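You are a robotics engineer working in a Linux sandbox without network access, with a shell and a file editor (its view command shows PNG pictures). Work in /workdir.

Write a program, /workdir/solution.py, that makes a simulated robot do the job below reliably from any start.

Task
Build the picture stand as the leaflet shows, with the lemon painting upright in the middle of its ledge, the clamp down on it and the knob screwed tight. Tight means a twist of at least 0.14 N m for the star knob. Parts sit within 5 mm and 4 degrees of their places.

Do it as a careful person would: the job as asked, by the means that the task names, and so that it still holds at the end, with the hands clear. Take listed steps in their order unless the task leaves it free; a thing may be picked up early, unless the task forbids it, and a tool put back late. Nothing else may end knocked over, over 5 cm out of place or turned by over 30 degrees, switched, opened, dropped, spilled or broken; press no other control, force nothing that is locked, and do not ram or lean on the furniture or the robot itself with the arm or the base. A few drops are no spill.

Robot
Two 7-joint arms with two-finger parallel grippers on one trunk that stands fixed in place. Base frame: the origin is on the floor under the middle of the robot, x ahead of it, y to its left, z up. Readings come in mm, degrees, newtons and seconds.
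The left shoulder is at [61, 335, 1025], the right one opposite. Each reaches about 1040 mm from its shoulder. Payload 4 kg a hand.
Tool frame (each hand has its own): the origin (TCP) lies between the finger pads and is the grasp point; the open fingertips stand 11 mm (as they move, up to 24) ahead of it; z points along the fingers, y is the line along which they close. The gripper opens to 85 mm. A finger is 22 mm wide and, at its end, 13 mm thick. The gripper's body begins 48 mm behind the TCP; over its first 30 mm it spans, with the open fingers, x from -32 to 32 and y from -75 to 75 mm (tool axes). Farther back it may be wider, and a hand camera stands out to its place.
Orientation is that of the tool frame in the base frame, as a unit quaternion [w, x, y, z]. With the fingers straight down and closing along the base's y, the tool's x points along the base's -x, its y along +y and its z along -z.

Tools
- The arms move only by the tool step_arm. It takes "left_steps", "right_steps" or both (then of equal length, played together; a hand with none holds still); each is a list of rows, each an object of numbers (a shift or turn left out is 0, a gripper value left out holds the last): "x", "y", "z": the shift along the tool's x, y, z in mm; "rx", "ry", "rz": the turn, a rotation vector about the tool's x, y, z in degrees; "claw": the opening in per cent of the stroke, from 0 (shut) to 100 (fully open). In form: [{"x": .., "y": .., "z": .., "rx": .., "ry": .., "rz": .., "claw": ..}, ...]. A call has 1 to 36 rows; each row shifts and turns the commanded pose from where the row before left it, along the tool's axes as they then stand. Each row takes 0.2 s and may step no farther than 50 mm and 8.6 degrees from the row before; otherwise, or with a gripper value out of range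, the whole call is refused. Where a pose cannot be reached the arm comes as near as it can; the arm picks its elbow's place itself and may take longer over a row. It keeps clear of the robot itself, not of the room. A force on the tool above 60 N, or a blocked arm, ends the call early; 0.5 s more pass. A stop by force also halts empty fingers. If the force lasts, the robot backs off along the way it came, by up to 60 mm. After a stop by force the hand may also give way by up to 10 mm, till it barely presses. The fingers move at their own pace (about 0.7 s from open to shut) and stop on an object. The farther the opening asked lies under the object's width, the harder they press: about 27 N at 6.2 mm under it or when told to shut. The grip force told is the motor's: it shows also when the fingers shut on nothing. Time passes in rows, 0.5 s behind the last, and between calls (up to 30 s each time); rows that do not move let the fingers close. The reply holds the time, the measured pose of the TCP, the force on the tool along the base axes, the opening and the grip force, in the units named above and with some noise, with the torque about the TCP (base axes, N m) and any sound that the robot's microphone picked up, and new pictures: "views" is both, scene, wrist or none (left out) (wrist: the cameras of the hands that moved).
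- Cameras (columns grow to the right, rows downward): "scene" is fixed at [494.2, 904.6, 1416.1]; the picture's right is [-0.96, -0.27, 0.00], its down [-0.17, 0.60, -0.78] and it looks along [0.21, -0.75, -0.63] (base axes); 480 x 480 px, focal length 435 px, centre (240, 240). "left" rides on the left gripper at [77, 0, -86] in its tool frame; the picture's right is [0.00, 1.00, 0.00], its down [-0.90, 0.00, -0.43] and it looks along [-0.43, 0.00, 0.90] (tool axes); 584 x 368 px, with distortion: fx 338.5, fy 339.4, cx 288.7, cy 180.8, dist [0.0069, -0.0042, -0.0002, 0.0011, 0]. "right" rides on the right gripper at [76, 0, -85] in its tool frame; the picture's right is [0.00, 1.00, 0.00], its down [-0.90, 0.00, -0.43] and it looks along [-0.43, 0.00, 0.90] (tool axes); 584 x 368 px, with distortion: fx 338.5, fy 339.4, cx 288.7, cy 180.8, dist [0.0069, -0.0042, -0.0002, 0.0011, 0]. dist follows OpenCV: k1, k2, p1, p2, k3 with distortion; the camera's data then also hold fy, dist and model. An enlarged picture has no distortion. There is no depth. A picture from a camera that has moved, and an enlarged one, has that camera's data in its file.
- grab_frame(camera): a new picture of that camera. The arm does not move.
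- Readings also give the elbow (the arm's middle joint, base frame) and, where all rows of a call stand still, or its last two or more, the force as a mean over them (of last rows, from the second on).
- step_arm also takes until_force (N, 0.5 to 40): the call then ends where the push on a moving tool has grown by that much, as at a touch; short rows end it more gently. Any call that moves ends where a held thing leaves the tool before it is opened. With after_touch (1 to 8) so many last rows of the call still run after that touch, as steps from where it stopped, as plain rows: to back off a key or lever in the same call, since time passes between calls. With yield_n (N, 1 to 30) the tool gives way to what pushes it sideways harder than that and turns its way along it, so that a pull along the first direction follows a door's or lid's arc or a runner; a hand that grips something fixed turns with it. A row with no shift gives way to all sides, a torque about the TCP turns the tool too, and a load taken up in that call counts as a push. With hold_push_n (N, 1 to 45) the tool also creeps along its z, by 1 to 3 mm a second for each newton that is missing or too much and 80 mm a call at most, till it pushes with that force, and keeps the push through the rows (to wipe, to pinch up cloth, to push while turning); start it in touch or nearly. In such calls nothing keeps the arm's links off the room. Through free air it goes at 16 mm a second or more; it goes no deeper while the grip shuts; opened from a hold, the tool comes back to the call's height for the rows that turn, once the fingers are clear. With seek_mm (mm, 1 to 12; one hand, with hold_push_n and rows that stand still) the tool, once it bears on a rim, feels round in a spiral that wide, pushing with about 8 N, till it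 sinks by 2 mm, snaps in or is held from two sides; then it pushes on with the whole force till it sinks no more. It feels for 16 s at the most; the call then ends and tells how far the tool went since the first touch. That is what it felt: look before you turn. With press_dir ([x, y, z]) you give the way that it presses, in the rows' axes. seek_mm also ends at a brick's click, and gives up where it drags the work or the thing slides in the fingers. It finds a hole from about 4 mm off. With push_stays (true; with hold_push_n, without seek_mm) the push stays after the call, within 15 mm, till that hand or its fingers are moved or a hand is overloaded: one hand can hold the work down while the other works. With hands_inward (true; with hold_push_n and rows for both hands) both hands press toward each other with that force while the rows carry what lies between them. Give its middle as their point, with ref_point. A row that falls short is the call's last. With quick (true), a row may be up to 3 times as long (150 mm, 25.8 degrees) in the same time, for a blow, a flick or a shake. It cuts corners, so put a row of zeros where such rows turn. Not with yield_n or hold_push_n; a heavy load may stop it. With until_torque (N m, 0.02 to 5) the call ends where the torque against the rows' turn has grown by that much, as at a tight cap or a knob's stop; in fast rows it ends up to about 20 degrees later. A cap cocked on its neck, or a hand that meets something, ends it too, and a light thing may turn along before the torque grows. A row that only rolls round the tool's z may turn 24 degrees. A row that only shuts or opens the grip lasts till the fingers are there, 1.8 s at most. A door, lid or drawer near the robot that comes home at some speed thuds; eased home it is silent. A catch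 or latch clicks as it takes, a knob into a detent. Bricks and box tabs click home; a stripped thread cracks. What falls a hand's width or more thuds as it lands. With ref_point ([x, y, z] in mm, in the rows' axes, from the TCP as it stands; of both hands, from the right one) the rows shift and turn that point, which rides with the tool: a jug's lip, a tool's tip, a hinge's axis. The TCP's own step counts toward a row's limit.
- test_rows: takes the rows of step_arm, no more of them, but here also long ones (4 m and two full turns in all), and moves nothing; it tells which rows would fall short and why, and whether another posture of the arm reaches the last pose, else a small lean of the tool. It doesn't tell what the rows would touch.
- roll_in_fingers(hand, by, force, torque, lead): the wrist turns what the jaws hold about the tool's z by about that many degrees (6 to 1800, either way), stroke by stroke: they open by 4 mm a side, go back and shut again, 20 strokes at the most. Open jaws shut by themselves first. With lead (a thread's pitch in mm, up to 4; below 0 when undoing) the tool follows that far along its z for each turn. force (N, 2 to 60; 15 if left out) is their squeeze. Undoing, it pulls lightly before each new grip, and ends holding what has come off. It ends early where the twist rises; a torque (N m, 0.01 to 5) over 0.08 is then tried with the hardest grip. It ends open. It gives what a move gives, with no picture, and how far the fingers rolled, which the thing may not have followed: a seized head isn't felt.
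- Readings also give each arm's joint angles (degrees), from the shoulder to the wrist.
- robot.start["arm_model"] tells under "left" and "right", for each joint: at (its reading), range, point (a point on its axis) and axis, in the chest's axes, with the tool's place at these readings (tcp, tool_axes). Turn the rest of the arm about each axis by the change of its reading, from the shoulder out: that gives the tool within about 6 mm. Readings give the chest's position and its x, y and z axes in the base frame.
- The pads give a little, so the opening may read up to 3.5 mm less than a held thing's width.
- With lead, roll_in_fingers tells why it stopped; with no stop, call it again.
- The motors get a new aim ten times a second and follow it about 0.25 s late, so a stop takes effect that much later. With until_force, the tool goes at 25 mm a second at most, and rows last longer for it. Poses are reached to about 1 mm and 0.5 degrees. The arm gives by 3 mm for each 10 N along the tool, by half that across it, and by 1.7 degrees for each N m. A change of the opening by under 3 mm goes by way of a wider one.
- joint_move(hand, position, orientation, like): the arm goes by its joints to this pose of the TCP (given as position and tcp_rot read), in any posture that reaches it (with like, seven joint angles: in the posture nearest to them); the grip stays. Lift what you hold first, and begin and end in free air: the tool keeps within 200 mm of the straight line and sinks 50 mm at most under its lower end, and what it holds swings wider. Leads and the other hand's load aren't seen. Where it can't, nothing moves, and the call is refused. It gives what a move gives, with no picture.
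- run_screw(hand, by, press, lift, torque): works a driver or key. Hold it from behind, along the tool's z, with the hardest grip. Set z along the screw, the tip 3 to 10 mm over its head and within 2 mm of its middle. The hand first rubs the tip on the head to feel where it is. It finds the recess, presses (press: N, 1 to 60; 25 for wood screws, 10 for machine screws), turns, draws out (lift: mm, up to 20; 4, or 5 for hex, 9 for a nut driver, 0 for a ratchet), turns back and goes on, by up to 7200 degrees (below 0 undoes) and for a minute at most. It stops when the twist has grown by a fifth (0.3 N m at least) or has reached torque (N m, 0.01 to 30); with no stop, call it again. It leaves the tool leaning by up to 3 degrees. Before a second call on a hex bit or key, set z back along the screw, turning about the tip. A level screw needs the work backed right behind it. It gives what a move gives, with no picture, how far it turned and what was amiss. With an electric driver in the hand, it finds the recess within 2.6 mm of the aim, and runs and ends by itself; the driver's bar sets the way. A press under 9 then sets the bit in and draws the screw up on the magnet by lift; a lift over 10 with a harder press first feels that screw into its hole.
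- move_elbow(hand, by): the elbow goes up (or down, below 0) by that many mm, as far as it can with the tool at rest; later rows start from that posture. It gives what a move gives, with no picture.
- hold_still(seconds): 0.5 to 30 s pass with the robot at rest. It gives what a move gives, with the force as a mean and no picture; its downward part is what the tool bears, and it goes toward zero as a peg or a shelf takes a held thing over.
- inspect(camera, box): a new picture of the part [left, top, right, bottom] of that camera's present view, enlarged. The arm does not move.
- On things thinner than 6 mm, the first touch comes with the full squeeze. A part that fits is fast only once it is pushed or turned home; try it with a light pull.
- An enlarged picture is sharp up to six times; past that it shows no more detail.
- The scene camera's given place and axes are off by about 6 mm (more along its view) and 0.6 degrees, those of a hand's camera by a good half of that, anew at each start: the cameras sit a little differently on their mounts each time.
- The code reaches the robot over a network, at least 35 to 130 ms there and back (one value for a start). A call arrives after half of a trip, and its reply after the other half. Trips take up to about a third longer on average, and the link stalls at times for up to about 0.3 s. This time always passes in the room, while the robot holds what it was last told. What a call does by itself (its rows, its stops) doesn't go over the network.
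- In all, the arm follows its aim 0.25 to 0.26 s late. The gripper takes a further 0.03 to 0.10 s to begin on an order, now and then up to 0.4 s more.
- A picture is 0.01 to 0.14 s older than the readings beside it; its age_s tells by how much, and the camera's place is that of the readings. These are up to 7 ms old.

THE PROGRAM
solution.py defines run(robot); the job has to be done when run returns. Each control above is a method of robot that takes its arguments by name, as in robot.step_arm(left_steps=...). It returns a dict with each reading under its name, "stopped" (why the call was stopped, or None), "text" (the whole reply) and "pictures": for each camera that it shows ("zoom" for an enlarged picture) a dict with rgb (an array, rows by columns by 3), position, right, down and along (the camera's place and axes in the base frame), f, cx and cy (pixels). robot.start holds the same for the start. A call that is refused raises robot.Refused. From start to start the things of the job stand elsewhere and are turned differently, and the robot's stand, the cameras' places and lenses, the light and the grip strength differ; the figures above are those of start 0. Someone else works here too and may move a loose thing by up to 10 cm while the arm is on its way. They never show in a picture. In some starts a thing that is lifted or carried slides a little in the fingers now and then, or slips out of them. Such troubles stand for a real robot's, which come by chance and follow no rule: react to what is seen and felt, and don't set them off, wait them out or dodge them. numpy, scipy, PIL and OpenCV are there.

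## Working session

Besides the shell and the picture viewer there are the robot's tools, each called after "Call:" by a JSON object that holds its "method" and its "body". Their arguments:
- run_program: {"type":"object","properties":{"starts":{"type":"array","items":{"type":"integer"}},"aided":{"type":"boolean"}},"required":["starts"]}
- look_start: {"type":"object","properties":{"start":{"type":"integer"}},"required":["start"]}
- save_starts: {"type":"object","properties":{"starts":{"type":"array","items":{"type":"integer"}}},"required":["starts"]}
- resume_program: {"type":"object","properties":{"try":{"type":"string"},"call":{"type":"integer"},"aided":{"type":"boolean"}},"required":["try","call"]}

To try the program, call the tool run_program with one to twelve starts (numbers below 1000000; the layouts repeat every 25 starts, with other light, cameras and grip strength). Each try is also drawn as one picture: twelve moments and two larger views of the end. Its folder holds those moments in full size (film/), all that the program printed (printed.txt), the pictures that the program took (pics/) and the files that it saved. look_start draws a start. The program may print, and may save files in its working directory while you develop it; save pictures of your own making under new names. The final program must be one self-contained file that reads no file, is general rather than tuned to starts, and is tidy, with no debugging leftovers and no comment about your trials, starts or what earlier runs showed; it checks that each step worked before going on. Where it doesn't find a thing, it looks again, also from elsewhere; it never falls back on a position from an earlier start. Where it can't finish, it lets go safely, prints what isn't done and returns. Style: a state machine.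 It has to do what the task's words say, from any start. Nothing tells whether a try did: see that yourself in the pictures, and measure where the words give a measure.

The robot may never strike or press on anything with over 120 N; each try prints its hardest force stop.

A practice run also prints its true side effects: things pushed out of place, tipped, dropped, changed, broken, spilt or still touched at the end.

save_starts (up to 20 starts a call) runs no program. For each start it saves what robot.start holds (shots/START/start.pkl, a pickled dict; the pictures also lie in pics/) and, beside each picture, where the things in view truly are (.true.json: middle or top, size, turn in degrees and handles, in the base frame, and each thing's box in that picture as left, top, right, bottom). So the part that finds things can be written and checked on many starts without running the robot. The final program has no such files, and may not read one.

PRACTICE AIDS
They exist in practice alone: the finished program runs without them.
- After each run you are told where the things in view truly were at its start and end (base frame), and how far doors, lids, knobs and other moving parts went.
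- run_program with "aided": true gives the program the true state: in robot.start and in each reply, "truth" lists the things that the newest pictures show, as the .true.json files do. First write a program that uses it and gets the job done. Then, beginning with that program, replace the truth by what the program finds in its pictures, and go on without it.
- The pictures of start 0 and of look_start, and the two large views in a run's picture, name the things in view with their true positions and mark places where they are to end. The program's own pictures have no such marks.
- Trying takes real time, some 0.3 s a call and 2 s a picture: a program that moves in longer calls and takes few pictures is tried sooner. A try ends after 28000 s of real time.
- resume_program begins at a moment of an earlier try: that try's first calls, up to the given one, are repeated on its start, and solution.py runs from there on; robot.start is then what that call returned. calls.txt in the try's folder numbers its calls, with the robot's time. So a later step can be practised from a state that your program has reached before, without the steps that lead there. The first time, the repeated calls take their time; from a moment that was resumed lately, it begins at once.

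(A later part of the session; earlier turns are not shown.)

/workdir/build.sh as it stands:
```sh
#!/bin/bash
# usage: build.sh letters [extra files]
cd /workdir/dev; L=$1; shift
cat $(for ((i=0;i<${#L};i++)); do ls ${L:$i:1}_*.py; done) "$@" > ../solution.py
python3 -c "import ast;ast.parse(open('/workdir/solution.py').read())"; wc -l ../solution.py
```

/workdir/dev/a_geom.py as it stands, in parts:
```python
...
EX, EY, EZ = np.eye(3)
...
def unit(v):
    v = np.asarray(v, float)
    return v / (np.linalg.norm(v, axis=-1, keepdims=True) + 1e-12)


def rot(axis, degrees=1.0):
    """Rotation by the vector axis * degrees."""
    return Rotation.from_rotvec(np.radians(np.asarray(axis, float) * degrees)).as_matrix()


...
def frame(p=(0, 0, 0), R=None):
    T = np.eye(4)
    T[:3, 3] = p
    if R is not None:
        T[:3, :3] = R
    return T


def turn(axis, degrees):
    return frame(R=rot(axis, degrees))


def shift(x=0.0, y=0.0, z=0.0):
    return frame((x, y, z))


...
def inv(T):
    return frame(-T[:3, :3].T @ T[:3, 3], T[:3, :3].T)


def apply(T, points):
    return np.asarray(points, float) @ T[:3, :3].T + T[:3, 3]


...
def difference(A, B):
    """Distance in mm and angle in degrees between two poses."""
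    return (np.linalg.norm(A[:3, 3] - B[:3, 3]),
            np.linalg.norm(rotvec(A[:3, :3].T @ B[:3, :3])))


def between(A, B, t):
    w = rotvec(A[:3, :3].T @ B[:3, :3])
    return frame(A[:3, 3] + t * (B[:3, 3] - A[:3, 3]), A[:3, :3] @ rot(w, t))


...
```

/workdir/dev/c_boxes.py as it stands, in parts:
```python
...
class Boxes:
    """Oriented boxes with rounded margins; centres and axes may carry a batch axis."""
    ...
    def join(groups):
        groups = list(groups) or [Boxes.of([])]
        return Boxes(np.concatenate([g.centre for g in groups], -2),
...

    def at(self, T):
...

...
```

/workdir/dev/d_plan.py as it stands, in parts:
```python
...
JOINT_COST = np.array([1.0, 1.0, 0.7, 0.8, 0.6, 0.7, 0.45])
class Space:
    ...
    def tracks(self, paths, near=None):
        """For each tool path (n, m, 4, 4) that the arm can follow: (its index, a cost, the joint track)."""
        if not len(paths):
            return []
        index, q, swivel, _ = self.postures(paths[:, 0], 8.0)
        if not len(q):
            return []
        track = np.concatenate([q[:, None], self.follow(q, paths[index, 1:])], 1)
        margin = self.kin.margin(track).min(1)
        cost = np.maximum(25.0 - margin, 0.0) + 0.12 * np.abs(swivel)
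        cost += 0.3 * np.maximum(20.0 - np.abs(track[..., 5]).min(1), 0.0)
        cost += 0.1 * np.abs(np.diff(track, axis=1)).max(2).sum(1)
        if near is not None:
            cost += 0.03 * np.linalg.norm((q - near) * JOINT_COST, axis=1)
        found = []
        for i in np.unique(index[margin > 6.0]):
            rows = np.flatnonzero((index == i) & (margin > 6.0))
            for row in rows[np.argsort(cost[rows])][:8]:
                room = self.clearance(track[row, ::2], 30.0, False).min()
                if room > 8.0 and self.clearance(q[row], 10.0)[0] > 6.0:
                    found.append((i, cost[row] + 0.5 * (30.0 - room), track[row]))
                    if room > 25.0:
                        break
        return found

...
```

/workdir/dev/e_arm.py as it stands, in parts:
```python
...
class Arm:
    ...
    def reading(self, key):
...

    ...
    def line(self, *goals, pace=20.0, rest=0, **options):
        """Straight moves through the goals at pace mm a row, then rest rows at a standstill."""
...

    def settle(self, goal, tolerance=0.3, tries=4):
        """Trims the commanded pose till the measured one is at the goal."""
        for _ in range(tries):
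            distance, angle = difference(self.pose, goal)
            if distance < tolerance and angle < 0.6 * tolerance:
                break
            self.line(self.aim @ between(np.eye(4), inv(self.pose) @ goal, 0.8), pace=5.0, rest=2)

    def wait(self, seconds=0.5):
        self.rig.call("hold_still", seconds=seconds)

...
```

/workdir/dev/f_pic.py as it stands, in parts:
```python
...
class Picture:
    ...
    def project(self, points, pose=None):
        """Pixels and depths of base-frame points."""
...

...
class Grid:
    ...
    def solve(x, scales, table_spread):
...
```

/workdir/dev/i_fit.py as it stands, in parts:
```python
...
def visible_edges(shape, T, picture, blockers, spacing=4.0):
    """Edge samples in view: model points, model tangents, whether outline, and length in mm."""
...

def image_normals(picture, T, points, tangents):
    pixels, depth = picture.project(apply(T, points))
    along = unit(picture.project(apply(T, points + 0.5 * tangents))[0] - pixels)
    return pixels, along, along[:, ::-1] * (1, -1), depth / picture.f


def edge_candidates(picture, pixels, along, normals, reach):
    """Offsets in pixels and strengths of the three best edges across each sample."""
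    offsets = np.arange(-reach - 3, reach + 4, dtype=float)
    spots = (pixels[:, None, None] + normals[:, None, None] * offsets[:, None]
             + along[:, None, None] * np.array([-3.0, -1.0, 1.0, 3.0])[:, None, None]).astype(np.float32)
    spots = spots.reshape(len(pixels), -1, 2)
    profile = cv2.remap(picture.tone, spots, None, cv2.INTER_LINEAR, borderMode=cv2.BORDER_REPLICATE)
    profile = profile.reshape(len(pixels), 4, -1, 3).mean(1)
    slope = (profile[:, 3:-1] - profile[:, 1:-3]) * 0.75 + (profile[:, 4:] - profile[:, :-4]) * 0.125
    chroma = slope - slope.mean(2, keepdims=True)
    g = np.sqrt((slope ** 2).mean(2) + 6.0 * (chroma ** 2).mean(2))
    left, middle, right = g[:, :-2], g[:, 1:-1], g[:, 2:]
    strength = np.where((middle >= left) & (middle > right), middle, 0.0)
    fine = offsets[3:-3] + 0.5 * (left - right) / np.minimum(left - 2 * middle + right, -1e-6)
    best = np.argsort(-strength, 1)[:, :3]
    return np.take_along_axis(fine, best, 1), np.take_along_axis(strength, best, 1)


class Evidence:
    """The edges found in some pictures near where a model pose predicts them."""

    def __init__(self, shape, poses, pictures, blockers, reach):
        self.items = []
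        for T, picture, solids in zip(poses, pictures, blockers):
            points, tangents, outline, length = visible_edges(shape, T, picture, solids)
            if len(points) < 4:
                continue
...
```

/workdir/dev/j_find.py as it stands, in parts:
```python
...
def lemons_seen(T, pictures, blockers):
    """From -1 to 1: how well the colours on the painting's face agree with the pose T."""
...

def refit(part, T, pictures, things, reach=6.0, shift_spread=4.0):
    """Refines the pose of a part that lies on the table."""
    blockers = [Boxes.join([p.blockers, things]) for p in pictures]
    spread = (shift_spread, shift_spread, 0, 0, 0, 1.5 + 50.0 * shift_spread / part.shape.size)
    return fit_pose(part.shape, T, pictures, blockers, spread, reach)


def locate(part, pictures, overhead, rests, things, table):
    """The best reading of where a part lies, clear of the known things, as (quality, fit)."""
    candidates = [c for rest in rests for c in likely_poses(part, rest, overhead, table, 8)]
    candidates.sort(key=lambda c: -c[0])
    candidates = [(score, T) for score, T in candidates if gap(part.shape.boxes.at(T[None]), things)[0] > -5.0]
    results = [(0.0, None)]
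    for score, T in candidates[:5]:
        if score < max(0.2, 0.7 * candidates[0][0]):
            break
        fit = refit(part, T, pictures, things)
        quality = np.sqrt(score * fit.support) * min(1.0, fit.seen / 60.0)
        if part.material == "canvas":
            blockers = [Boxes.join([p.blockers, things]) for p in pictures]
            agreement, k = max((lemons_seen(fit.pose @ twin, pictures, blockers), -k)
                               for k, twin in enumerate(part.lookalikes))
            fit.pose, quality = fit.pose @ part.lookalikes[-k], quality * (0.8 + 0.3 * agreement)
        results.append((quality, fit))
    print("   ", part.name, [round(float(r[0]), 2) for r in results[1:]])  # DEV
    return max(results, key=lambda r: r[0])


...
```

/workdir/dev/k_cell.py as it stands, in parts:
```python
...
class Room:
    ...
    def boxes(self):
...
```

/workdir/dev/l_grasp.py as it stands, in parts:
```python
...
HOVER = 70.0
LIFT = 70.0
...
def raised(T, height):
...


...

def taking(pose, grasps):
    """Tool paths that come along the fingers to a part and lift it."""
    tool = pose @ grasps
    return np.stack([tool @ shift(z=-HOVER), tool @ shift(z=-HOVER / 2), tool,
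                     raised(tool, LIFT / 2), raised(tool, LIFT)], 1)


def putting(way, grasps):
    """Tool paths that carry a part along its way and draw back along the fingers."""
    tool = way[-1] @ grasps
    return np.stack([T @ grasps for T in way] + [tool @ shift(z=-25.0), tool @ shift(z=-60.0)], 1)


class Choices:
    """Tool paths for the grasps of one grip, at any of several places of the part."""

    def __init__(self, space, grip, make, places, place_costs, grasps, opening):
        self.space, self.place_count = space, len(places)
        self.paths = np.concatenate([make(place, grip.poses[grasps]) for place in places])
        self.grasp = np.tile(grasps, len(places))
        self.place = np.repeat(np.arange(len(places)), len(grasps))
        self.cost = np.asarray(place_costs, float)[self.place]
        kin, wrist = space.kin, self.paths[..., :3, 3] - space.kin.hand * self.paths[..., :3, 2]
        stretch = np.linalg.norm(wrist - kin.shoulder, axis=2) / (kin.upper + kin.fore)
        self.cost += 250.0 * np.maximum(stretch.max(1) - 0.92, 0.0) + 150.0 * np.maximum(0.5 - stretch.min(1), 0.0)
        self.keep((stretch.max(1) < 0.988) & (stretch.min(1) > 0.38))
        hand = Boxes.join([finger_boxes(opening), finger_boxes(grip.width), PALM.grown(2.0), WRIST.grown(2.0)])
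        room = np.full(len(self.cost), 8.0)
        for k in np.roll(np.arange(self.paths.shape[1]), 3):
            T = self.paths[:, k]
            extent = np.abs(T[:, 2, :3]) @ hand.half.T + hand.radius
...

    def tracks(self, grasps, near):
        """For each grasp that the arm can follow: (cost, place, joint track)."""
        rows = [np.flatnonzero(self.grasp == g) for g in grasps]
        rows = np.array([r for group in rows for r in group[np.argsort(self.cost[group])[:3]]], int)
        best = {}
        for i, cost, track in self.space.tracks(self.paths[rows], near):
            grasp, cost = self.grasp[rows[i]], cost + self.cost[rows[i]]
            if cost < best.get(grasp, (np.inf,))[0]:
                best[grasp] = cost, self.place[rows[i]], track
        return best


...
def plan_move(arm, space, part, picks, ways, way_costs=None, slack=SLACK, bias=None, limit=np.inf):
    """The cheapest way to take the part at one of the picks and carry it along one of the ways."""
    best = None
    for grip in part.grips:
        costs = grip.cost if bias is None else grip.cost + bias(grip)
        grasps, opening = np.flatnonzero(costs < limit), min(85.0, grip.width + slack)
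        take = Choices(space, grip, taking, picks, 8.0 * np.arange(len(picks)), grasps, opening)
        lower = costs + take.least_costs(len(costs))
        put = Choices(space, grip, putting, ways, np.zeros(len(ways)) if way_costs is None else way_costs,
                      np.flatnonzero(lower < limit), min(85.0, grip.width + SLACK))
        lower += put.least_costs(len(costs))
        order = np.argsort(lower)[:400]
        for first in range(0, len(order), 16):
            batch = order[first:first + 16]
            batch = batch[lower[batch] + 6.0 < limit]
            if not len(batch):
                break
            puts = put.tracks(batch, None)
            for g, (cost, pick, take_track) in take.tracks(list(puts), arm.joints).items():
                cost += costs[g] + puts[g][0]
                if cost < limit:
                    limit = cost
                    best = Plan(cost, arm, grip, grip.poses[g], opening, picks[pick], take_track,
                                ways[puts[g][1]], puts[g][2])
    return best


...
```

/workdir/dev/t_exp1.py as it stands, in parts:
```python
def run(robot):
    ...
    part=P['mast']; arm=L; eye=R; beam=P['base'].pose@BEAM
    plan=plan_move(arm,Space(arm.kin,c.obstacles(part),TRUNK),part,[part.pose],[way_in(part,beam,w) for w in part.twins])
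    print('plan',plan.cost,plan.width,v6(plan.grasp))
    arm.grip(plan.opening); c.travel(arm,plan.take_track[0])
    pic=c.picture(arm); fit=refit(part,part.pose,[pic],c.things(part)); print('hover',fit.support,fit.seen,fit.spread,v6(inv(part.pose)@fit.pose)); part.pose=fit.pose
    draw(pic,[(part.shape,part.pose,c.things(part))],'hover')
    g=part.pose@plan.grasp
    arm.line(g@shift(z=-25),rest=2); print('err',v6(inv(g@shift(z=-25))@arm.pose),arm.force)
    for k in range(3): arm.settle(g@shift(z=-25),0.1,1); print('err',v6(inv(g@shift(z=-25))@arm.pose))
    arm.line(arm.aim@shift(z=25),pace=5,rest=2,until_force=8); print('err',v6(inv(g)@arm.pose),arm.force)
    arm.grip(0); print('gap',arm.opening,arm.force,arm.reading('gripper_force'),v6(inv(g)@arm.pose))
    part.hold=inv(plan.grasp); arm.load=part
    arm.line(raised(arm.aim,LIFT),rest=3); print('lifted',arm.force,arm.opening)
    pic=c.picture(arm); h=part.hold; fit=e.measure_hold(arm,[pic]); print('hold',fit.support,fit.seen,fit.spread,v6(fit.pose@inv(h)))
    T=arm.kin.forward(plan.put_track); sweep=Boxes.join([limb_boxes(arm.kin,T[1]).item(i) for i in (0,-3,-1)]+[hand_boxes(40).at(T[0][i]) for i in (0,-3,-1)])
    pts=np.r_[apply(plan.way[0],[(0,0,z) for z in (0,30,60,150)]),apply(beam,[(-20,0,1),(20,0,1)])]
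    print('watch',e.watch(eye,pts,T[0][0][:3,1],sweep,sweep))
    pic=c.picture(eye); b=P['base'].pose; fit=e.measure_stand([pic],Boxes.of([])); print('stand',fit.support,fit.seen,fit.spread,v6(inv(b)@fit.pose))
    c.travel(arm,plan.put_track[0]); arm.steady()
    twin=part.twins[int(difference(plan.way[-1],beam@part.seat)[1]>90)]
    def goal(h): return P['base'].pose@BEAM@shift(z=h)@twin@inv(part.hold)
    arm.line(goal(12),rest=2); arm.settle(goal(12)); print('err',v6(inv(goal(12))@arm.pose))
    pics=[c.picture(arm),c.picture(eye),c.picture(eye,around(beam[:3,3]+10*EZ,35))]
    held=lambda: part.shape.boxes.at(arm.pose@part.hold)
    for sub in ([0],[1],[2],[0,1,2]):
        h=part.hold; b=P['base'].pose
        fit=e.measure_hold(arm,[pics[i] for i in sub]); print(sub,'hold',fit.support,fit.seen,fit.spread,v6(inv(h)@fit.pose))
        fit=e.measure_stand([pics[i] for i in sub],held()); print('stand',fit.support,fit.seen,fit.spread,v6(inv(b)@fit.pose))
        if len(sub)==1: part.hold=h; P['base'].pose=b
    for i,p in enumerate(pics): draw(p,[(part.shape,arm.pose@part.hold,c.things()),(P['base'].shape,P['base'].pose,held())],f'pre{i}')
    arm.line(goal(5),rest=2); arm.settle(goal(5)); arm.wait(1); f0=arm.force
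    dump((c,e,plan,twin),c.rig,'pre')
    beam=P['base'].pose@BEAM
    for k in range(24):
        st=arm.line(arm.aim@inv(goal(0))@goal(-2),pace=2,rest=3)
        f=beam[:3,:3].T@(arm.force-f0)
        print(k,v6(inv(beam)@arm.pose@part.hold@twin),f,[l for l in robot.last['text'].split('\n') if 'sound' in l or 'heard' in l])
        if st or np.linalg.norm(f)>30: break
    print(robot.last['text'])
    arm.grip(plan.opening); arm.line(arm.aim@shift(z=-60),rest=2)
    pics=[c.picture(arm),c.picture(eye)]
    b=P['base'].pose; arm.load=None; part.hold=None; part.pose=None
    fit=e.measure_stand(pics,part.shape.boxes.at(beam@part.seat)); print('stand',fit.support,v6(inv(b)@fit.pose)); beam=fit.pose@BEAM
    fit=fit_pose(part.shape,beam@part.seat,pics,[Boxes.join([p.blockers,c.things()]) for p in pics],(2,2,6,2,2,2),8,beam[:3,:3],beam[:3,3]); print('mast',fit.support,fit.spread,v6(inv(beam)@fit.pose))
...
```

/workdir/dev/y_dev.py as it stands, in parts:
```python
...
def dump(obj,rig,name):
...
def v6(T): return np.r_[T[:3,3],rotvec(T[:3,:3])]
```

```bash
cd /workdir; cat runs/011_start4/printed.txt | cut -c1-400
```

```text
after swing [0. 0. 0.] [0. 0. 0. 0. 0. 0.] [ -4.3  28.6 -38.2  76.   17.4  81.2 146.9]
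wait [0. 0. 0.] [0.  0.1 0.  0.  0.  0. ] [ -4.3  28.6 -38.2  76.   17.4  81.2 146.9]
wait [0. 0. 0.] [0.  0.1 0.  0.  0.  0. ] [ -4.3  28.6 -38.2  76.   17.4  81.2 146.9]
wait [0. 0. 0.] [0.  0.1 0.  0.  0.  0. ] [ -4.3  28.6 -38.2  76.   17.4  81.2 146.9]
wait [0. 0. 0.] [0.  0.2 0.  0.  0.  0. ] [ -4.3  28.6 -38.2  76.   17.4  81.2 146.9]
zero rows [0. 0. 0.] [0.  0.1 0.  0.  0.  0. ] [ -4.3  28.6 -38.2  76.   17.4  81.2 146.9]
zero rows [0. 0. 0.] [0.  0.1 0.  0.  0.  0. ] [ -4.3  28.6 -38.2  76.   17.4  81.2 146.9]
zero rows [0. 0. 0.] [0.  0.1 0.  0.  0.  0. ] [ -4.3  28.6 -38.2  76.   17.4  81.2 146.9]
x+.5 [0.5 0.  0. ] [-0.5  0.1  0.   0.   0.   0. ] [ -4.3  28.6 -38.2  76.   17.4  81.2 146.9]
x+.5 [1. 0. 0.] [0.3 0.6 0.  0.  0.  0. ] [ -4.4  28.4 -38.2  76.3  17.4  81.1 146.9]
x+.5 [1.5 0.  0. ] [-0.2  0.6  0.1  0.   0.   0. ] [ -4.4  28.4 -38.2  76.3  17.4  81.1 146.9]
x+.5 [2. 0. 0.] [0.2 0.5 0.1 0.  0.  0. ] [ -4.4  28.3 -38.3  76.4  17.3  81.  146.9]
x+.5 [2.5 0.  0. ] [-0.4  0.6  0.1  0.   0.   0. ] [ -4.4  28.3 -38.3  76.4  17.3  81.  146.9]
x+.5 [3. 0. 0.] [0. 0. 0. 0. 0. 0.] [ -4.4  28.2 -38.3  76.6  17.3  81.  146.8]
x-.5 [2.5 0.  0. ] [0.5 0.  0.1 0.  0.  0. ] [ -4.4  28.2 -38.3  76.6  17.3  81.  146.8]
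x-.5 [2. 0. 0.] [0.  0.3 0.  0.  0.  0. ] [ -4.4  28.4 -38.3  76.4  17.3  81.  146.9]
x-.5 [1.5 0.  0. ] [ 0.6  0.3 -0.1  0.   0.   0. ] [ -4.4  28.3 -38.3  76.4  17.3  81.  146.9]
x-.5 [1. 0. 0.] [0.1 0.7 0.2 0.  0.  0. ] [ -4.4  28.5 -38.2  76.3  17.4  81.1 146.9]
x-.5 [0.5 0.  0. ] [ 0.3 -0.2 -0.1  0.   0.   0. ] [ -4.3  28.5 -38.2  76.1  17.4  81.2 146.8]
x-.5 [0. 0. 0.] [-0.2  0.1  0.2  0.   0.   0. ] [ -4.3  28.7 -38.2  76.   17.5  81.2 146.9]
wait [0. 0. 0.] [-0.2  0.1  0.1  0.   0.   0. ] [ -4.3  28.6 -38.2  76.   17.5  81.2 146.9]
wait [0. 0. 0.] [-0.2  0.1  0.1  0.   0.   0. ] [ -4.3  28.6 -38.2  76.   17.5  81.2 146.9]
z+3 [0. 0. 3.] [-0.2  0.  -0.5  0.   0.   0. ] [ -4.3  28.7 -38.2  76.3  17.5  80.8 146.8]
z+3 [0. 0. 6.] [-0.4  0.  -0.1  0.   0.   0. ] [ -4.3  28.9 -38.1  76.7  17.6  80.3 146.7]
z+3 [0. 0. 9.] [-0.5  0.2 -0.1  0.   0.   0. ] [ -4.3  29.  -38.1  77.2  17.7  79.8 146.7]
z+3 [ 0.  0. 12.] [-0.4  0.8  0.3  0.   0.   0. ] [ -4.5  29.  -38.1  77.7  17.7  79.2 146.7]
z-3 [0. 0. 9.] [-0.3  0.3 -0.1  0.   0.   0. ] [ -4.4  29.  -38.1  77.2  17.7  79.8 146.7]
z-3 [0. 0. 6.] [-0.3  0.3 -0.4  0.   0.   0. ] [ -4.4  28.8 -38.2  76.8  17.6  80.3 146.8]
z-3 [0. 0. 3.] [-0.4  0.4 -0.1  0.   0.   0. ] [ -4.3  28.7 -38.2  76.4  17.5  80.8 146.9]
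z-3 [0. 0. 0.] [-0.2  0.6  0.4  0.   0.   0. ] [ -4.3  28.6 -38.2  76.   17.5  81.1 146.9]
z+30 [ 0.  0. 30.] [-0.1 -0.1  0.7  0.   0.   0. ] [ -4.4  29.8 -37.9  80.1  18.3  76.3 145.9]
wait [ 0.  0. 30.] [-0.1 -0.2  0.6  0.   0.   0. ] [ -4.4  29.8 -37.9  80.1  18.3  76.3 145.9]
wait [ 0.  0. 30.] [-0.1 -0.2  0.6  0.   0.   0. ] [ -4.4  29.8 -37.9  80.1  18.3  76.3 145.9]
z-30 rest4 [0. 0. 0.] [0.2 0.2 0.2 0.  0.  0. ] [ -4.4  28.6 -38.4  76.1  17.5  81.2 146.8]
wait [0. 0. 0.] [0.2 0.2 0.1 0.  0.  0. ] [ -4.4  28.6 -38.4  76.1  17.5  81.2 146.8]
z+30 [ 0.  0. 30.] [0.2  0.7  0.8  0.   0.11 0.  ] [ -4.6  29.7 -38.   80.2  18.3  76.3 146. ]
wait [ 0.  0. 30.] [-0.1  0.6  0.5  0.   0.   0. ] [ -4.6  29.7 -38.   80.2  18.3  76.3 146. ]
wait [ 0.  0. 30.] [0.  0.6 0.5 0.  0.  0. ] [ -4.6  29.7 -38.   80.2  18.3  76.3 146. ]
z-30 rest4 [0. 0. 0.] [ 0.5 -0.6 -0.2  0.   0.   0. ] [ -4.3  28.7 -38.5  76.   17.6  81.3 146.7]
wait [0. 0. 0.] [ 0.5 -0.6 -0.3  0.   0.   0. ] [ -4.3  28.7 -38.5  76.   17.6  81.3 146.7]
z+30 [ 0.  0. 30.] [ 0.2  -0.4   0.2   0.    0.11  0.  ] [ -4.5  29.8 -38.1  80.   18.4  76.4 145.8]
wait [ 0.  0. 30.] [ 0.2 -0.4  0.2  0.   0.   0. ] [ -4.6  29.8 -38.1  80.1  18.4  76.3 145.8]
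wait [ 0.  0. 30.] [ 0.2 -0.4  0.2  0.   0.   0. ] [ -4.6  29.8 -38.1  80.1  18.4  76.3 145.8]
z-30 rest4 [0. 0. 0.] [-0.2 -0.1  0.   0.   0.   0. ] [ -4.4  28.7 -38.6  75.9  17.6  81.3 146.7]
wait [0. 0. 0.] [-0.2 -0.1 -0.1  0.   0.   0. ] [ -4.4  28.7 -38.6  75.9  17.6  81.3 146.7]
t: 67.2
left_position: [514.2, 176.0, 1040.5]
left_tcp_rot: [0.0, 0.0, 1.0, 0.0]
left_ft_force: [-0.5, -0.8, 0.2]
left_mean force: [0.3, -0.12, 0.05]
left_ft_torque: [-0.02, 0.01, 0.02]
left_finger_gap: 85.4
left_gripper_force: 0.0
left_joint angles: [-4.4, 28.7, -38.6, 75.9, 17.6, 81.3, 146.7]
left_elbow: [254.9, 353.0, 1395.9]
right_position: [502.9, -205.1, 1022.2]
right_tcp_rot: [0.0, 0.0, 1.0, 0.0]
right_ft_force: [-0.3, -0.3, 0.1]
right_mean force: [-0.01, -0.21, 0.03]
right_ft_torque: [-0.03, 0.02, 0.01]
right_finger_gap: 85.5
right_gripper_force: 0.1
right_joint angles: [-15.9, 30.5, -52.0, 82.1, 24.1, 78.9, 143.2]
right_elbow: [258.4, -393.7, 1392.1]
chest position: [0.1, 0.1, 1024.9]
chest axes: [[1.0, 0.0, 0.0], [0.0, 1.0, 0.0], [0.0, 0.0, 1.0]]
```

```bash
cd /workdir; python3 - <<'EOF'
p='/workdir/dev/e_arm.py'; s=open(p).read()
old=s[s.index('    def settle'):s.index('    def wait')]
new='''    def settle(self, goal, tolerance=0.8):
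        """Moves to the goal in free air, and corrects the commanded pose by the measured one."""
        for _ in range(4):
            stopped = self.line(goal, rest=2)
            distance, angle = difference(self.pose, goal)
            if stopped or (distance < tolerance and angle < 0.5 * tolerance):
                return stopped
            self.aim = between(self.aim, self.pose, 0.7)
        return None

'''
s=s.replace(old,new); open(p,'w').write(s)
p='/workdir/dev/t_exp1.py'; s=open(p).read()
s=s.replace("    for k in range(3): arm.settle(g@shift(z=-25),0.1,1); print('err',v6(inv(g@shift(z=-25))@arm.pose))\n","    arm.settle(g@shift(z=-25)); print('err',v6(inv(g@shift(z=-25))@arm.pose))\n")
s=s.replace("arm.line(goal(12),rest=2); arm.settle","arm.settle").replace("arm.line(goal(5),rest=2); arm.settle","arm.settle")
s=s.replace("    for sub in ([0],[1],[2],[0,1,2]):","    dump((c,e,plan,twin,pics),c.rig,'pics')\n    for sub in ([0,1,2],):")
s=s.replace("f0=arm.force","f0=np.array(arm.reading('mean force'))").replace("(arm.force-f0)","(np.array(arm.reading('mean force'))-f0)")
open(p,'w').write(s)
EOF
./build.sh abcdefghijklm y_dev.py t_exp1.py
```

```text
1850 ../solution.py
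```

Call:
{"method": "run_program", "body": {"starts": [4], "aided": true}}

```text
start 4: the program ran to its end; ended at 168 s after 84 calls; force stops 0; side effects: none; picture: runs/012_start4/film.png
truly, at the start (base frame, mm): stand base middle [636.0, 96.0, 766.0], turned -99.0 degrees; long mast middle [649.0, 295.0, 747.0], turned -93.0 degrees; side post middle [592.0, 350.0, 748.0], turned -94.0 degrees; side post middle [638.0, 396.0, 748.0], turned -91.0 degrees; canvas ledge middle [581.0, -263.0, 758.0], turned -94.0 degrees; top rail middle [680.0, 544.0, 749.0], turned -71.0 degrees; lemon painting middle [880.0, -168.0, 826.0], turned -92.0 degrees; canvas clamp middle [708.0, -125.0, 769.0], turned -50.0 degrees; star knob middle [621.0, -104.0, 761.0], turned 137.0 degrees; knob block middle [695.0, -245.0, 749.0], turned -90.0 degrees
truly, at the end (base frame, mm): stand base middle [636.0, 96.0, 766.0], turned -99.0 degrees; long mast middle [640.0, 95.0, 900.0], turned -99.0 degrees; side post middle [592.0, 350.0, 748.0], turned -94.0 degrees; side post middle [638.0, 396.0, 748.0], turned -91.0 degrees; canvas ledge middle [581.0, -263.0, 758.0], turned -94.0 degrees; top rail middle [680.0, 544.0, 749.0], turned -71.0 degrees; lemon painting middle [880.0, -168.0, 826.0], turned -92.0 degrees; canvas clamp middle [708.0, -125.0, 769.0], turned -50.0 degrees; star knob middle [621.0, -104.0, 761.0], turned 137.0 degrees; knob block middle [695.0, -245.0, 749.0], turned -90.0 degrees; painting rest middle [880.0, -168.0, 751.0], turned -92.0 degrees
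 0.09 -0.2   0.33] [ 0.14 -0.13 -0.09] []
3 [-0.08  0.44 -2.52  0.08  0.05  0.25] [-1.03 -0.82  1.39] []
4 [-0.04  0.27 -2.66  0.08  0.05  0.25] [-0.82 -2.17  4.63] []
5 [ 0.09  0.51 -7.1  -0.01 -0.12  0.4 ] [-0.61 -0.73  0.24] []
6 [-0.16  0.29 -8.17 -0.02 -0.04  0.32] [-0.08 -1.42  1.4 ] []
7 [  0.04   0.28 -11.04  -0.01  -0.2    0.32] [ 0.1  -0.83  1.1 ] []
8 [  0.09   0.47 -13.35  -0.01  -0.2    0.32] [-0.11 -0.87  1.17] []
9 [  0.12   0.59 -14.86  -0.01  -0.2    0.32] [-0.26 -0.92  1.15] []
10 [ -0.09   0.52 -17.12  -0.01  -0.2    0.32] [-0.   -0.84  0.96] []
11 [  0.04   0.57 -18.23  -0.01  -0.2    0.32] [-0.16 -0.68  1.24] []
12 [  0.06   0.54 -21.1    0.09  -0.2    0.33] [-0.04  0.14  0.6 ] []
13 [  0.2    0.62 -22.82   0.09  -0.2    0.33] [-0.23 -0.57  0.88] []
14 [ -0.3    0.57 -24.88   0.25  -0.19   0.33] [0.46 1.12 1.64] []
15 [ -0.27   0.28 -27.8    0.08  -0.12   0.41] [-0.01 -0.12  0.15] []
16 [ -0.06   0.47 -28.06   0.33  -0.02   0.34] [-0.55  0.34  1.18] []
17 [  0.06   0.3  -28.21   0.18  -0.11   0.42] [-0.73 -1.93  5.59] []
18 [  0.11   0.71 -28.22   0.34  -0.18   0.34] [-0.2  -2.56  8.38] []
19 [  0.11   1.   -28.15   0.6   -0.16   0.34] [-0.63 -2.34  9.74] []
20 [  0.35   1.87 -28.15   0.92  -0.22   0.42] [-0.83 -2.57 12.45] []
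21 [  0.21   2.97 -28.1    1.33  -0.19   0.27] [-0.27 -2.84 14.57] []
22 [  0.36   3.7  -28.55   1.5   -0.26   0.35] [-0.38 -3.25 17.25] []
23 [  0.59   4.68 -28.72   1.92  -0.4    0.36] [-0.75 -3.3  19.1 ] []
t: 164.2
left_position: [608.0, 101.2, 867.9]
left_tcp_rot: [0.053, 0.826, -0.071, 0.556]
left_ft_force: [1.3, 1.5, 19.5]
left_mean force: [0.99, 0.54, 18.56]
left_ft_torque: [0.04, -0.27, 0.01]
left_finger_gap: 28.0
left_gripper_force: 23.4
left_joint angles: [32.8, 49.4, -0.9, 130.5, -23.3, -68.1, 0.2]
left_elbow: [330.8, 158.4, 1299.6]
right_position: [630.7, -44.1, 943.8]
right_tcp_rot: [-0.348, 0.615, -0.614, -0.35]
right_ft_force: [-0.4, 0.0, 0.1]
right_mean force: [-0.04, 0.11, 0.1]
right_ft_torque: [0.0, -0.01, -0.01]
right_finger_gap: 85.5
right_gripper_force: 0.0
right_joint angles: [1.2, 50.3, -1.4, 77.4, -64.7, 69.9, -57.5]
right_elbow: [386.9, -328.1, 1295.3]
left joints allow a turn about the tool's z of: [310.0, -290.0]
chest position: [-0.2, -0.0, 1024.9]
chest axes: [[1.0, 0.0, 0.0004], [0.0, 1.0, 0.0001], [-0.0004, -0.0001, 1.0]]
stand 0.714946248370564 [-0.22 -0.08  0.    0.    0.   -0.03]
mast 0.6002563504737211 [0.19 0.18 5.99 0.05 0.12 0.29] [ -0.38  -0.83 -27.93  -1.07   0.18   2.98]
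```

```bash
cd /workdir; sed -n '11,52p' runs/012_start4/printed.txt | cut -c1-200
```

```text
    block [0.7]
plan 66.3150488168258 28.0 [  0.   -21.67 105.81 -80.18 -80.18 -61.52]
hover 0.9132477397824347 401.63387978142083 [0.43 0.08 0.   0.   0.   0.06] [-0.01  0.    0.99  0.   -0.03  0.  ]
err [ 0.47 -1.24 -0.83 -0.01 -0.06  0.08] [-0.6  0.4  0.2]
err [ 0.19 -0.01  0.59 -0.01 -0.06  0.08]
err [-0.99  1.07  0.75 -0.01 -0.06  0.08] [-0.4  0.  -0.1]
gap 28.0 [-0.8  0.2 -0.3] 22.8 [-0.97  1.06  0.44 -0.01 -0.06  0.08]
lifted [-0.7  0.  -0.1] 28.0
hold 0.9043748027253229 285.4562841530056 [3.86 0.16 1.07 0.46 0.31 0.14] [-0.06 -0.06 -0.18 -0.04 -0.1  -0.24]
watch True
stand 0.7042701051239729 1114.0818112966556 [0.1  0.28 0.   0.   0.   0.07] [ 0.22 -0.15  0.    0.    0.    0.08]
err [-0.2  -0.33 -0.59  0.31  0.19  0.08]
[0, 1, 2] hold 0.5541823577078848 1172.001006614898 [0.23 0.11 0.07 0.23 0.04 0.1 ] [-0.6  -3.21 -3.72 -2.9   0.21  1.34]
stand 0.6653696795237403 2214.959925590786 [0.05 0.09 0.   0.   0.   0.03] [-0.26  0.15  0.    0.    0.   -0.04]
0 [ 0.2   0.18  3.15  0.09 -0.2   0.33] [-0.05 -0.22  0.09] []
1 [ 0.11  0.52  1.49  0.09 -0.2   0.33] [ 0.   -0.43  0.22] []
2 [-0.01  1.08 -0.75  0.09 -0.2   0.33] [ 0.14 -0.13 -0.09] []
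3 [-0.08  0.44 -2.52  0.08  0.05  0.25] [-1.03 -0.82  1.39] []
4 [-0.04  0.27 -2.66  0.08  0.05  0.25] [-0.82 -2.17  4.63] []
5 [ 0.09  0.51 -7.1  -0.01 -0.12  0.4 ] [-0.61 -0.73  0.24] []
6 [-0.16  0.29 -8.17 -0.02 -0.04  0.32] [-0.08 -1.42  1.4 ] []
7 [  0.04   0.28 -11.04  -0.01  -0.2    0.32] [ 0.1  -0.83  1.1 ] []
8 [  0.09   0.47 -13.35  -0.01  -0.2    0.32] [-0.11 -0.87  1.17] []
9 [  0.12   0.59 -14.86  -0.01  -0.2    0.32] [-0.26 -0.92  1.15] []
10 [ -0.09   0.52 -17.12  -0.01  -0.2    0.32] [-0.   -0.84  0.96] []
11 [  0.04   0.57 -18.23  -0.01  -0.2    0.32] [-0.16 -0.68  1.24] []
12 [  0.06   0.54 -21.1    0.09  -0.2    0.33] [-0.04  0.14  0.6 ] []
13 [  0.2    0.62 -22.82   0.09  -0.2    0.33] [-0.23 -0.57  0.88] []
14 [ -0.3    0.57 -24.88   0.25  -0.19   0.33] [0.46 1.12 1.64] []
15 [ -0.27   0.28 -27.8    0.08  -0.12   0.41] [-0.01 -0.12  0.15] []
16 [ -0.06   0.47 -28.06   0.33  -0.02   0.34] [-0.55  0.34  1.18] []
17 [  0.06   0.3  -28.21   0.18  -0.11   0.42] [-0.73 -1.93  5.59] []
18 [  0.11   0.71 -28.22   0.34  -0.18   0.34] [-0.2  -2.56  8.38] []
19 [  0.11   1.   -28.15   0.6   -0.16   0.34] [-0.63 -2.34  9.74] []
20 [  0.35   1.87 -28.15   0.92  -0.22   0.42] [-0.83 -2.57 12.45] []
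21 [  0.21   2.97 -28.1    1.33  -0.19   0.27] [-0.27 -2.84 14.57] []
22 [  0.36   3.7  -28.55   1.5   -0.26   0.35] [-0.38 -3.25 17.25] []
23 [  0.59   4.68 -28.72   1.92  -0.4    0.36] [-0.75 -3.3  19.1 ] []
t: 164.2
left_position: [608.0, 101.2, 867.9]
left_tcp_rot: [0.053, 0.826, -0.071, 0.556]
left_ft_force: [1.3, 1.5, 19.5]
```

```bash
cd /workdir; cp dev/i_fit.py /tmp/i_fit_old.py; python3 - <<'EOF'
p='/workdir/dev/i_fit.py'; s=open(p).read()
head=s[:s.index('def image_normals')]
mid=s[s.index('def edge_candidates'):s.index('class Evidence')]
tail='''class Freedom:
    """A small unknown motion about a pivot frame; spread holds its six deviations (mm, degrees)."""

    def __init__(self, pivot, spread):
        self.pivot, self.spread = pivot, np.maximum(np.asarray(spread, float), 1e-3)
        self.x, self.doubt = np.zeros(6), self.spread

    def change(self):
        return self.pivot @ frame(self.x[:3], rot(self.x[3:])) @ inv(self.pivot)

    def slopes(self, points, normals):
        lever = np.cross(points - self.pivot[:3, 3], normals)
        return np.c_[normals @ self.pivot[:3, :3], np.radians(lever) @ self.pivot[:3, :3]]


class Body:
    """A shape whose pose is fitted; support is the share of its seen edges that the pictures bear out."""

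    def __init__(self, shape, start, *freedoms):
        self.shape, self.start, self.freedoms = shape, start, freedoms
        self.support = self.seen = 0.0

    @property
    def pose(self):
        T = self.start
        for freedom in self.freedoms[::-1]:
            T = freedom.change() @ T
        return T


class Evidence:
    """The edges found in one picture near where a body's pose predicts them."""

    def __init__(self, body, picture, wobble, blockers, reach):
        self.body, self.picture, self.wobble = body, picture, wobble
        T = wobble.change() @ body.pose
        self.points, tangents, outline, self.length = visible_edges(body.shape, T, picture, blockers)
        if len(self.points) < 4:
            return
        placed = apply(T, self.points)
        pixels, depth = picture.project(placed)
        along = unit(picture.project(apply(T, self.points + 0.5 * tangents))[0] - pixels)
        self.normals, self.scale = along[:, ::-1] * (1, -1), depth / picture.f
        span = int(np.clip(reach / np.median(self.scale), 3, 45))
        offsets, strength = edge_candidates(picture, pixels, along, self.normals, span)
        self.found = (pixels * self.normals).sum(1)[:, None] + offsets
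        self.quality = strength ** 2 / (strength ** 2 + 0.025 ** 2) * (strength > 0.008)
        self.quality *= 0.5 + 0.5 * strength / (strength.max(1, keepdims=True) + 1e-6)
        self.sigma = np.hypot(np.where(outline, 0.2, 0.4), 0.35 * self.scale)
        self.counts = self.length * np.where(outline, 1.0, 0.5)
        across = np.c_[self.normals, -(self.normals * (pixels - picture.centre)).sum(1) / picture.f]
        self.slopes = {f: f.slopes(placed, across @ picture.pose[:3, :3].T) for f in (wobble, *body.freedoms)}

    def pull(self, slack):
        """Miss in mm, likeness and weight of each sample, with the candidates judged at the given slack."""
        pixels = self.picture.project(apply(self.wobble.change() @ self.body.pose, self.points))[0]
        miss = (self.found - (pixels * self.normals).sum(1)[:, None]) * self.scale[:, None]
        like = self.quality / (1.0 + (miss / np.hypot(slack, 1.5 * self.sigma)[:, None]) ** 2 / 2) ** 2
        best = like.argmax(1)[:, None]
        miss, like = (np.take_along_axis(v, best, 1)[:, 0] for v in (miss, like))
        return miss, like, like * self.length / 15.0 / (self.sigma ** 2 + 0.25 * slack ** 2)


def fit_bodies(bodies, pictures, hiders, reach=6.0):
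    """Fits the bodies' freedoms to the pictures' edges; each viewpoint may be a little off."""
    wobbles = {}
    for picture in pictures:
        place = picture.pose[:3, 3]
        same = [w for w in wobbles.values() if np.linalg.norm(w.pivot[:3, 3] - place) < 1.0]
        wobbles[picture] = same[0] if same else Freedom(picture.pose, (0.4, 0.4, 0.4, 0.07, 0.07, 0.07))
    freedoms = list(dict.fromkeys([f for body in bodies for f in body.freedoms] + list(wobbles.values())))
    slots = {f: np.arange(6 * k, 6 * k + 6) for k, f in enumerate(freedoms)}
    prior = np.concatenate([f.spread for f in freedoms]) ** -2.0
    for window in reach / 2.0 ** np.arange(np.ceil(np.log2(reach)) + 1):
        solids = {body: body.shape.boxes.at(body.pose) for body in bodies}
        evidence = [Evidence(body, picture, wobbles[picture], Boxes.join(
                        [picture.blockers, hiders] + [solids[b] for b in bodies if b is not body]), window + 0.5)
                    for body in bodies for picture in pictures]
        for slack in window * np.array([0.5, 0.35, 0.25, 0.2] if window > 1.0 else [0.4, 0.2, 0.0, 0.0]):
            H, g = np.diag(prior), -prior * np.concatenate([f.x for f in freedoms])
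            tally = {body: np.zeros(2) for body in bodies}
            for item in (item for item in evidence if len(item.points) >= 4):
                miss, like, w = item.pull(slack)
                J, where = np.hstack(list(item.slopes.values())), np.concatenate([slots[f] for f in item.slopes])
                H[np.ix_(where, where)] += (J.T * w) @ J
                g[where] += (J.T * w) @ miss
                tally[item.body] += like @ item.counts, item.counts.sum()
            step = np.linalg.solve(H, g)
            for f in freedoms:
                f.x = f.x + step[slots[f]]
    doubt = np.sqrt(np.diag(np.linalg.inv(H)))
    for f in freedoms:
        f.doubt = doubt[slots[f]]
    for body, (support, seen) in tally.items():
        body.support, body.seen = support / max(seen, 1.0), seen


'''
open(p,'w').write(head+mid+tail)
p='/workdir/dev/j_find.py'; s=open(p).read()
old=s[s.index('def refit('):s.index('def locate(')]
new='''def on_table(shape, T, shift_spread=4.0):
    """The freedom of a shape that lies on the table."""
    return Freedom(frame(apply(T, shape.middle)),
                   (shift_spread, shift_spread, 0, 0, 0, 1.5 + 50.0 * shift_spread / shape.size))


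def refit(part, T, pictures, things, reach=6.0):
    """The body of a part that lies on the table near the pose T."""
    body = Body(part.shape, T, on_table(part.shape, T))
    fit_bodies([body], pictures, things, reach)
    return body


'''
s=s.replace(old,new)
s=s.replace('''        quality = np.sqrt(score * fit.support) * min(1.0, fit.seen / 60.0)
''','''        pose, quality = fit.pose, np.sqrt(score * fit.support) * min(1.0, fit.seen / 60.0)
''').replace('''lemons_seen(fit.pose @ twin''','''lemons_seen(pose @ twin''').replace('''            fit.pose, quality = fit.pose @ part''','''            pose, quality = pose @ part''').replace("results.append((quality, fit))","results.append((quality, pose))").replace("as (quality, fit)","as (quality, pose)")
open(p,'w').write(s)
p='/tmp/t5.py'; s=open(p).read().replace('f.pose','f'); open(p,'w').write(s)
EOF
python3 /tmp/t5.py 0 1 2 3 4 5 6 7 8 9 10 11
```

```text
== 0 -209.0 -278.0 [950.36 285.76] 1 244 8.5 base 1.2 [0.83]; paint 0.7 [0.59]; ledge 0.3 [0.87]; mast 0.7 [0.84, 0.78]; rail 0.7 [0.89]; right 0.7 [0.84, 0.77]; left  0.7 [0.77, 0.67, 0.66]; clamp 0.7 [0.68]; knob 0.3 [0.67, 0.56]; block 1.0 [0.66]
== 1 -209.0 -280.0 [923.96 258.77] 5 245 8.3 base 1.1 [0.84]; paint 1.7 [0.81]; ledge 0.7 [0.86]; mast 0.7 [0.82, 0.76, 0.61]; rail 1.4 [0.87]; right 0.7 [0.81, 0.75, 0.65]; left  0.6 [0.75, 0.61, 0.62]; clamp 0.6 [0.69]; knob 0.7 [0.69, 0.4]; block 0.5 [0.77]
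== 2 -209.0 -280.0 [863.88 222.52] 6 245 9.0 base 0.3 [0.85]; paint 1.1 [0.87]; ledge 1.4 [0.9]; mast 1.6 [0.87, 0.79]; rail 1.1 [0.93]; right 0.3 [0.83, 0.79, 0.69]; left  0.9 [0.79, 0.65, 0.65]; clamp 0.9 [0.51]; knob 0.5 [0.74, 0.61]; block 1.2 [0.7]
== 3 -211.0 -278.0 [976.05 128.9 ] 11 243 7.8 base 2.0 [0.81]; paint 1.0 [0.79]; ledge 0.6 [0.85]; mast 1.9 [0.82, 0.74]; rail 1.5 [0.87]; right 1.3 [0.8, 0.78, 0.65]; left  0.9 [0.78, 0.65, 0.6]; clamp 1.4 [0.65]; knob 1.1 [0.7]; block 0.8 [0.71]
== 4 -209.0 -280.0 [927.53 260.99] 4 244 7.7 base 1.3 [0.78]; paint 1.1 [0.64]; ledge 0.9 [0.84, 0.34]; mast 1.0 [0.83, 0.74]; rail 1.0 [0.9]; right 0.8 [0.84, 0.8]; left  1.3 [0.8, 0.63]; clamp 0.8 [0.65]; knob 0.8 [0.68]; block 0.6 [0.7]
== 5 -209.0 -330.0 [888.08 198.56] -2 244 9.5 base 1.0 [0.8]; paint 1.6 [0.22, 0.45, 0.11]; ledge 1.5 [0.89]; mast 0.4 [0.85, 0.75]; rail 1.1 [0.89]; right 1.2 [0.79, 0.79, 0.6]; left  0.8 [0.79, 0.6, 0.65]; clamp 0.6 [0.62]; knob 0.2 [0.71]; block 48.7 [0.68]
== 6 -211.0 -280.0 [942.86 223.45] 11 244 7.8 base 1.3 [0.85]; paint 0.9 [0.63]; ledge 1.4 [0.87]; mast 1.1 [0.86, 0.79, 0.67]; rail 0.1 [0.89]; right 0.6 [0.82, 0.81, 0.66]; left  0.9 [0.81, 0.67, 0.64]; clamp 1.0 [0.68]; knob 0.5 [0.68, 0.43]; block 0.5 [0.74]
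== 7 -209.0 -282.0 [927.34 305.68] 9 244 8.6 base 1.6 [0.84]; paint 0.9 [0.77]; ledge 0.3 [0.89]; mast 0.6 [0.85, 0.76]; rail 0.7 [0.85]; right 1.2 [0.79, 0.78, 0.62]; left  1.2 [0.78, 0.63, 0.65]; clamp 1.3 [0.65]; knob 0.7 [0.73, 0.64]; block 0.9 [0.75]
== 8 -209.0 -282.0 [914.77 258.41] -9 244 11.4 base 0.9 [0.82]; paint 0.8 [0.61]; ledge 0.6 [0.84]; mast 0.9 [0.85, 0.78]; rail 1.0 [0.89]; right 0.9 [0.78, 0.77, 0.7]; left  0.7 [0.77, 0.64]; clamp 0.4 [0.67]; knob 0.0 [0.68, 0.41]; block 0.8 [0.67]
== 9 -211.0 -280.0 [969.52 368.86] -3 242 9.2 base 1.7 [0.83]; paint 1.0 [0.67]; ledge 1.2 [0.86]; mast 1.2 [0.89, 0.78]; rail 1.0 [0.9]; right 1.2 [0.79, 0.75, 0.65]; left  1.4 [0.75, 0.64, 0.62]; clamp 0.5 [0.65]; knob 0.8 [0.7]; block 0.3 [0.7]
== 10 -209.0 -278.0 [924.75 270.53] -2 244 10.0 base 1.7 [0.8]; paint 1.1 [0.86]; ledge 1.6 [0.84]; mast 1.0 [0.84, 0.77]; rail 1.0 [0.88]; right 1.0 [0.79, 0.79, 0.61]; left  1.0 [0.79, 0.61, 0.64]; clamp 0.4 [0.7]; knob 0.1 [0.7]; block 0.7 [0.72]
== 11 -209.0 -278.0 [863.48 279.16] -4 243 12.2 base 0.8 [0.8]; paint 0.5 [0.67]; ledge 1.2 [0.86]; mast 1.2 [0.87, 0.81]; rail 1.6 [0.87]; right 1.0 [0.82, 0.77, 0.62]; left  1.8 [0.77, 0.62, 0.62]; clamp 0.8 [0.66]; knob 0.6 [0.72, 0.45]; block 0.9 [0.67]
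```

```bash
cd /workdir; python3 - <<'EOF'
p='/workdir/dev/i_fit.py'; s=open(p).read()
s=s.replace('''    """A shape whose pose is fitted; support is the share of its seen edges that the pictures bear out."""
''','''    """A shape whose pose is fitted.

    Seen is the length of its edges in view and support the share that the pictures bear out;
    weakest is that share for the edges that fix it along its worst axis.
    """
''').replace("self.support = self.seen = 0.0\n\n    @property","self.support = self.weakest = self.seen = 0.0\n\n    @property")
s=s.replace('''        self.counts = self.length * np.where(outline, 1.0, 0.5)
        across = np.c_[self.normals, -(self.normals * (pixels - picture.centre)).sum(1) / picture.f]
        self.slopes = {f: f.slopes(placed, across @ picture.pose[:3, :3].T) for f in (wobble, *body.freedoms)}
''','''        across = np.c_[self.normals, -(self.normals * (pixels - picture.centre)).sum(1) / picture.f]
        across = across @ picture.pose[:3, :3].T
        self.slopes = {f: f.slopes(placed, across) for f in (wobble, *body.freedoms)}
        self.counts = (self.length * np.where(outline, 1.0, 0.5))[:, None] * (across @ T[:3, :3]) ** 2
''').replace("tally = {body: np.zeros(2) for body in bodies}","tally = {body: np.zeros((2, 3)) for body in bodies}").replace("item.counts.sum()\n","item.counts.sum(0)\n")
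s=s.replace('''        body.support, body.seen = support / max(seen, 1.0), seen
''','''        body.support, body.seen = support.sum() / max(seen.sum(), 1.0), seen.sum()
        body.weakest = ((support + 3.0 * body.support) / (seen + 3.0)).min()
''')
open(p,'w').write(s)

p='/workdir/dev/d_plan.py'; s=open(p).read()
s=s.replace('''        """For each tool path (n, m, 4, 4) that the arm can follow: (its index, a cost, the joint track)."""''','''        """For each tool path (n, m, 4, 4) that the arm can follow: (its index, a cost, the joint track).

        Near holds a posture for each path that its track should stay close to.
        """''').replace("cost += 0.03 * np.linalg.norm((q - near) * JOINT_COST, axis=1)","cost += 0.05 * np.linalg.norm((q - near[index]) * JOINT_COST, axis=1)")
open(p,'w').write(s)

p='/workdir/dev/l_grasp.py'; s=open(p).read()
s=s.replace('''    def tracks(self, grasps, near):
        """For each grasp that the arm can follow: (cost, place, joint track)."""
''','''    def tracks(self, grasps, onward=None):
        """For each grasp that the arm can follow: (cost, place, joint track), near the onward tracks."""
''').replace('''        best = {}
        for i, cost, track''','''        near = onward and np.array([onward[g][2][0] for g in self.grasp[rows]])
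        best = {}
        for i, cost, track''').replace("put.tracks(batch, None)","put.tracks(batch)").replace("take.tracks(list(puts), arm.joints)","take.tracks(puts, puts)")
old=s[s.index('def taking('):s.index('def putting(')]
new='''def taking(pose, grasps):
    """Tool paths that come along the fingers to a part and lift it."""
    tool = pose @ grasps
    return np.stack([tool @ shift(z=-HOVER), tool @ shift(z=-HOVER / 2), tool,
                     raised(tool, LIFT / 2), raised(tool, LIFT)], 1)


def tipped(painting, angle):
    """The painting's pose when it is tipped with its rest by the angle, forward or (below 0) backward."""
    edge = shift(0.0, -35.0 * np.sign(angle), -6.0)
    return painting @ edge @ turn(EX, angle) @ inv(edge)


def tipping(painting, angle):
    """Makes tool paths that reach slantwise over the painting, tip it in line with the fingers and lift it."""
    def paths(_, grasps):
        def straddle(share):
            slant = (1.0 - share) * (angle + 8.0 * np.sign(angle))
            top = shift(0.0, 8.6 * np.sign(angle), 160.0)
            return (tipped(painting, share * angle) @ top @ turn(EX, slant) @ inv(top)
                    @ shift(y=-(1.0 - share) * 6.0 * np.sign(angle)) @ grasps)

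        first, end = straddle(0.0), tipped(painting, angle)
        return np.stack([first @ shift(z=-50.0), first @ shift(z=-25.0), first, straddle(0.33), straddle(0.67),
                         end @ grasps, end @ shift(z=25.0) @ grasps, end @ shift(z=50.0) @ grasps], 1)

    return paths


'''
s=s.replace(old,new)
open(p,'w').write(s)
EOF
sed -n '/^class Choices/,$p' dev/l_grasp.py | head -5
```

```text
class Choices:
    """Tool paths for the grasps of one grip, at any of several places of the part."""

    def __init__(self, space, grip, make, places, place_costs, grasps, opening):
        self.space, self.place_count = space, len(places)
```

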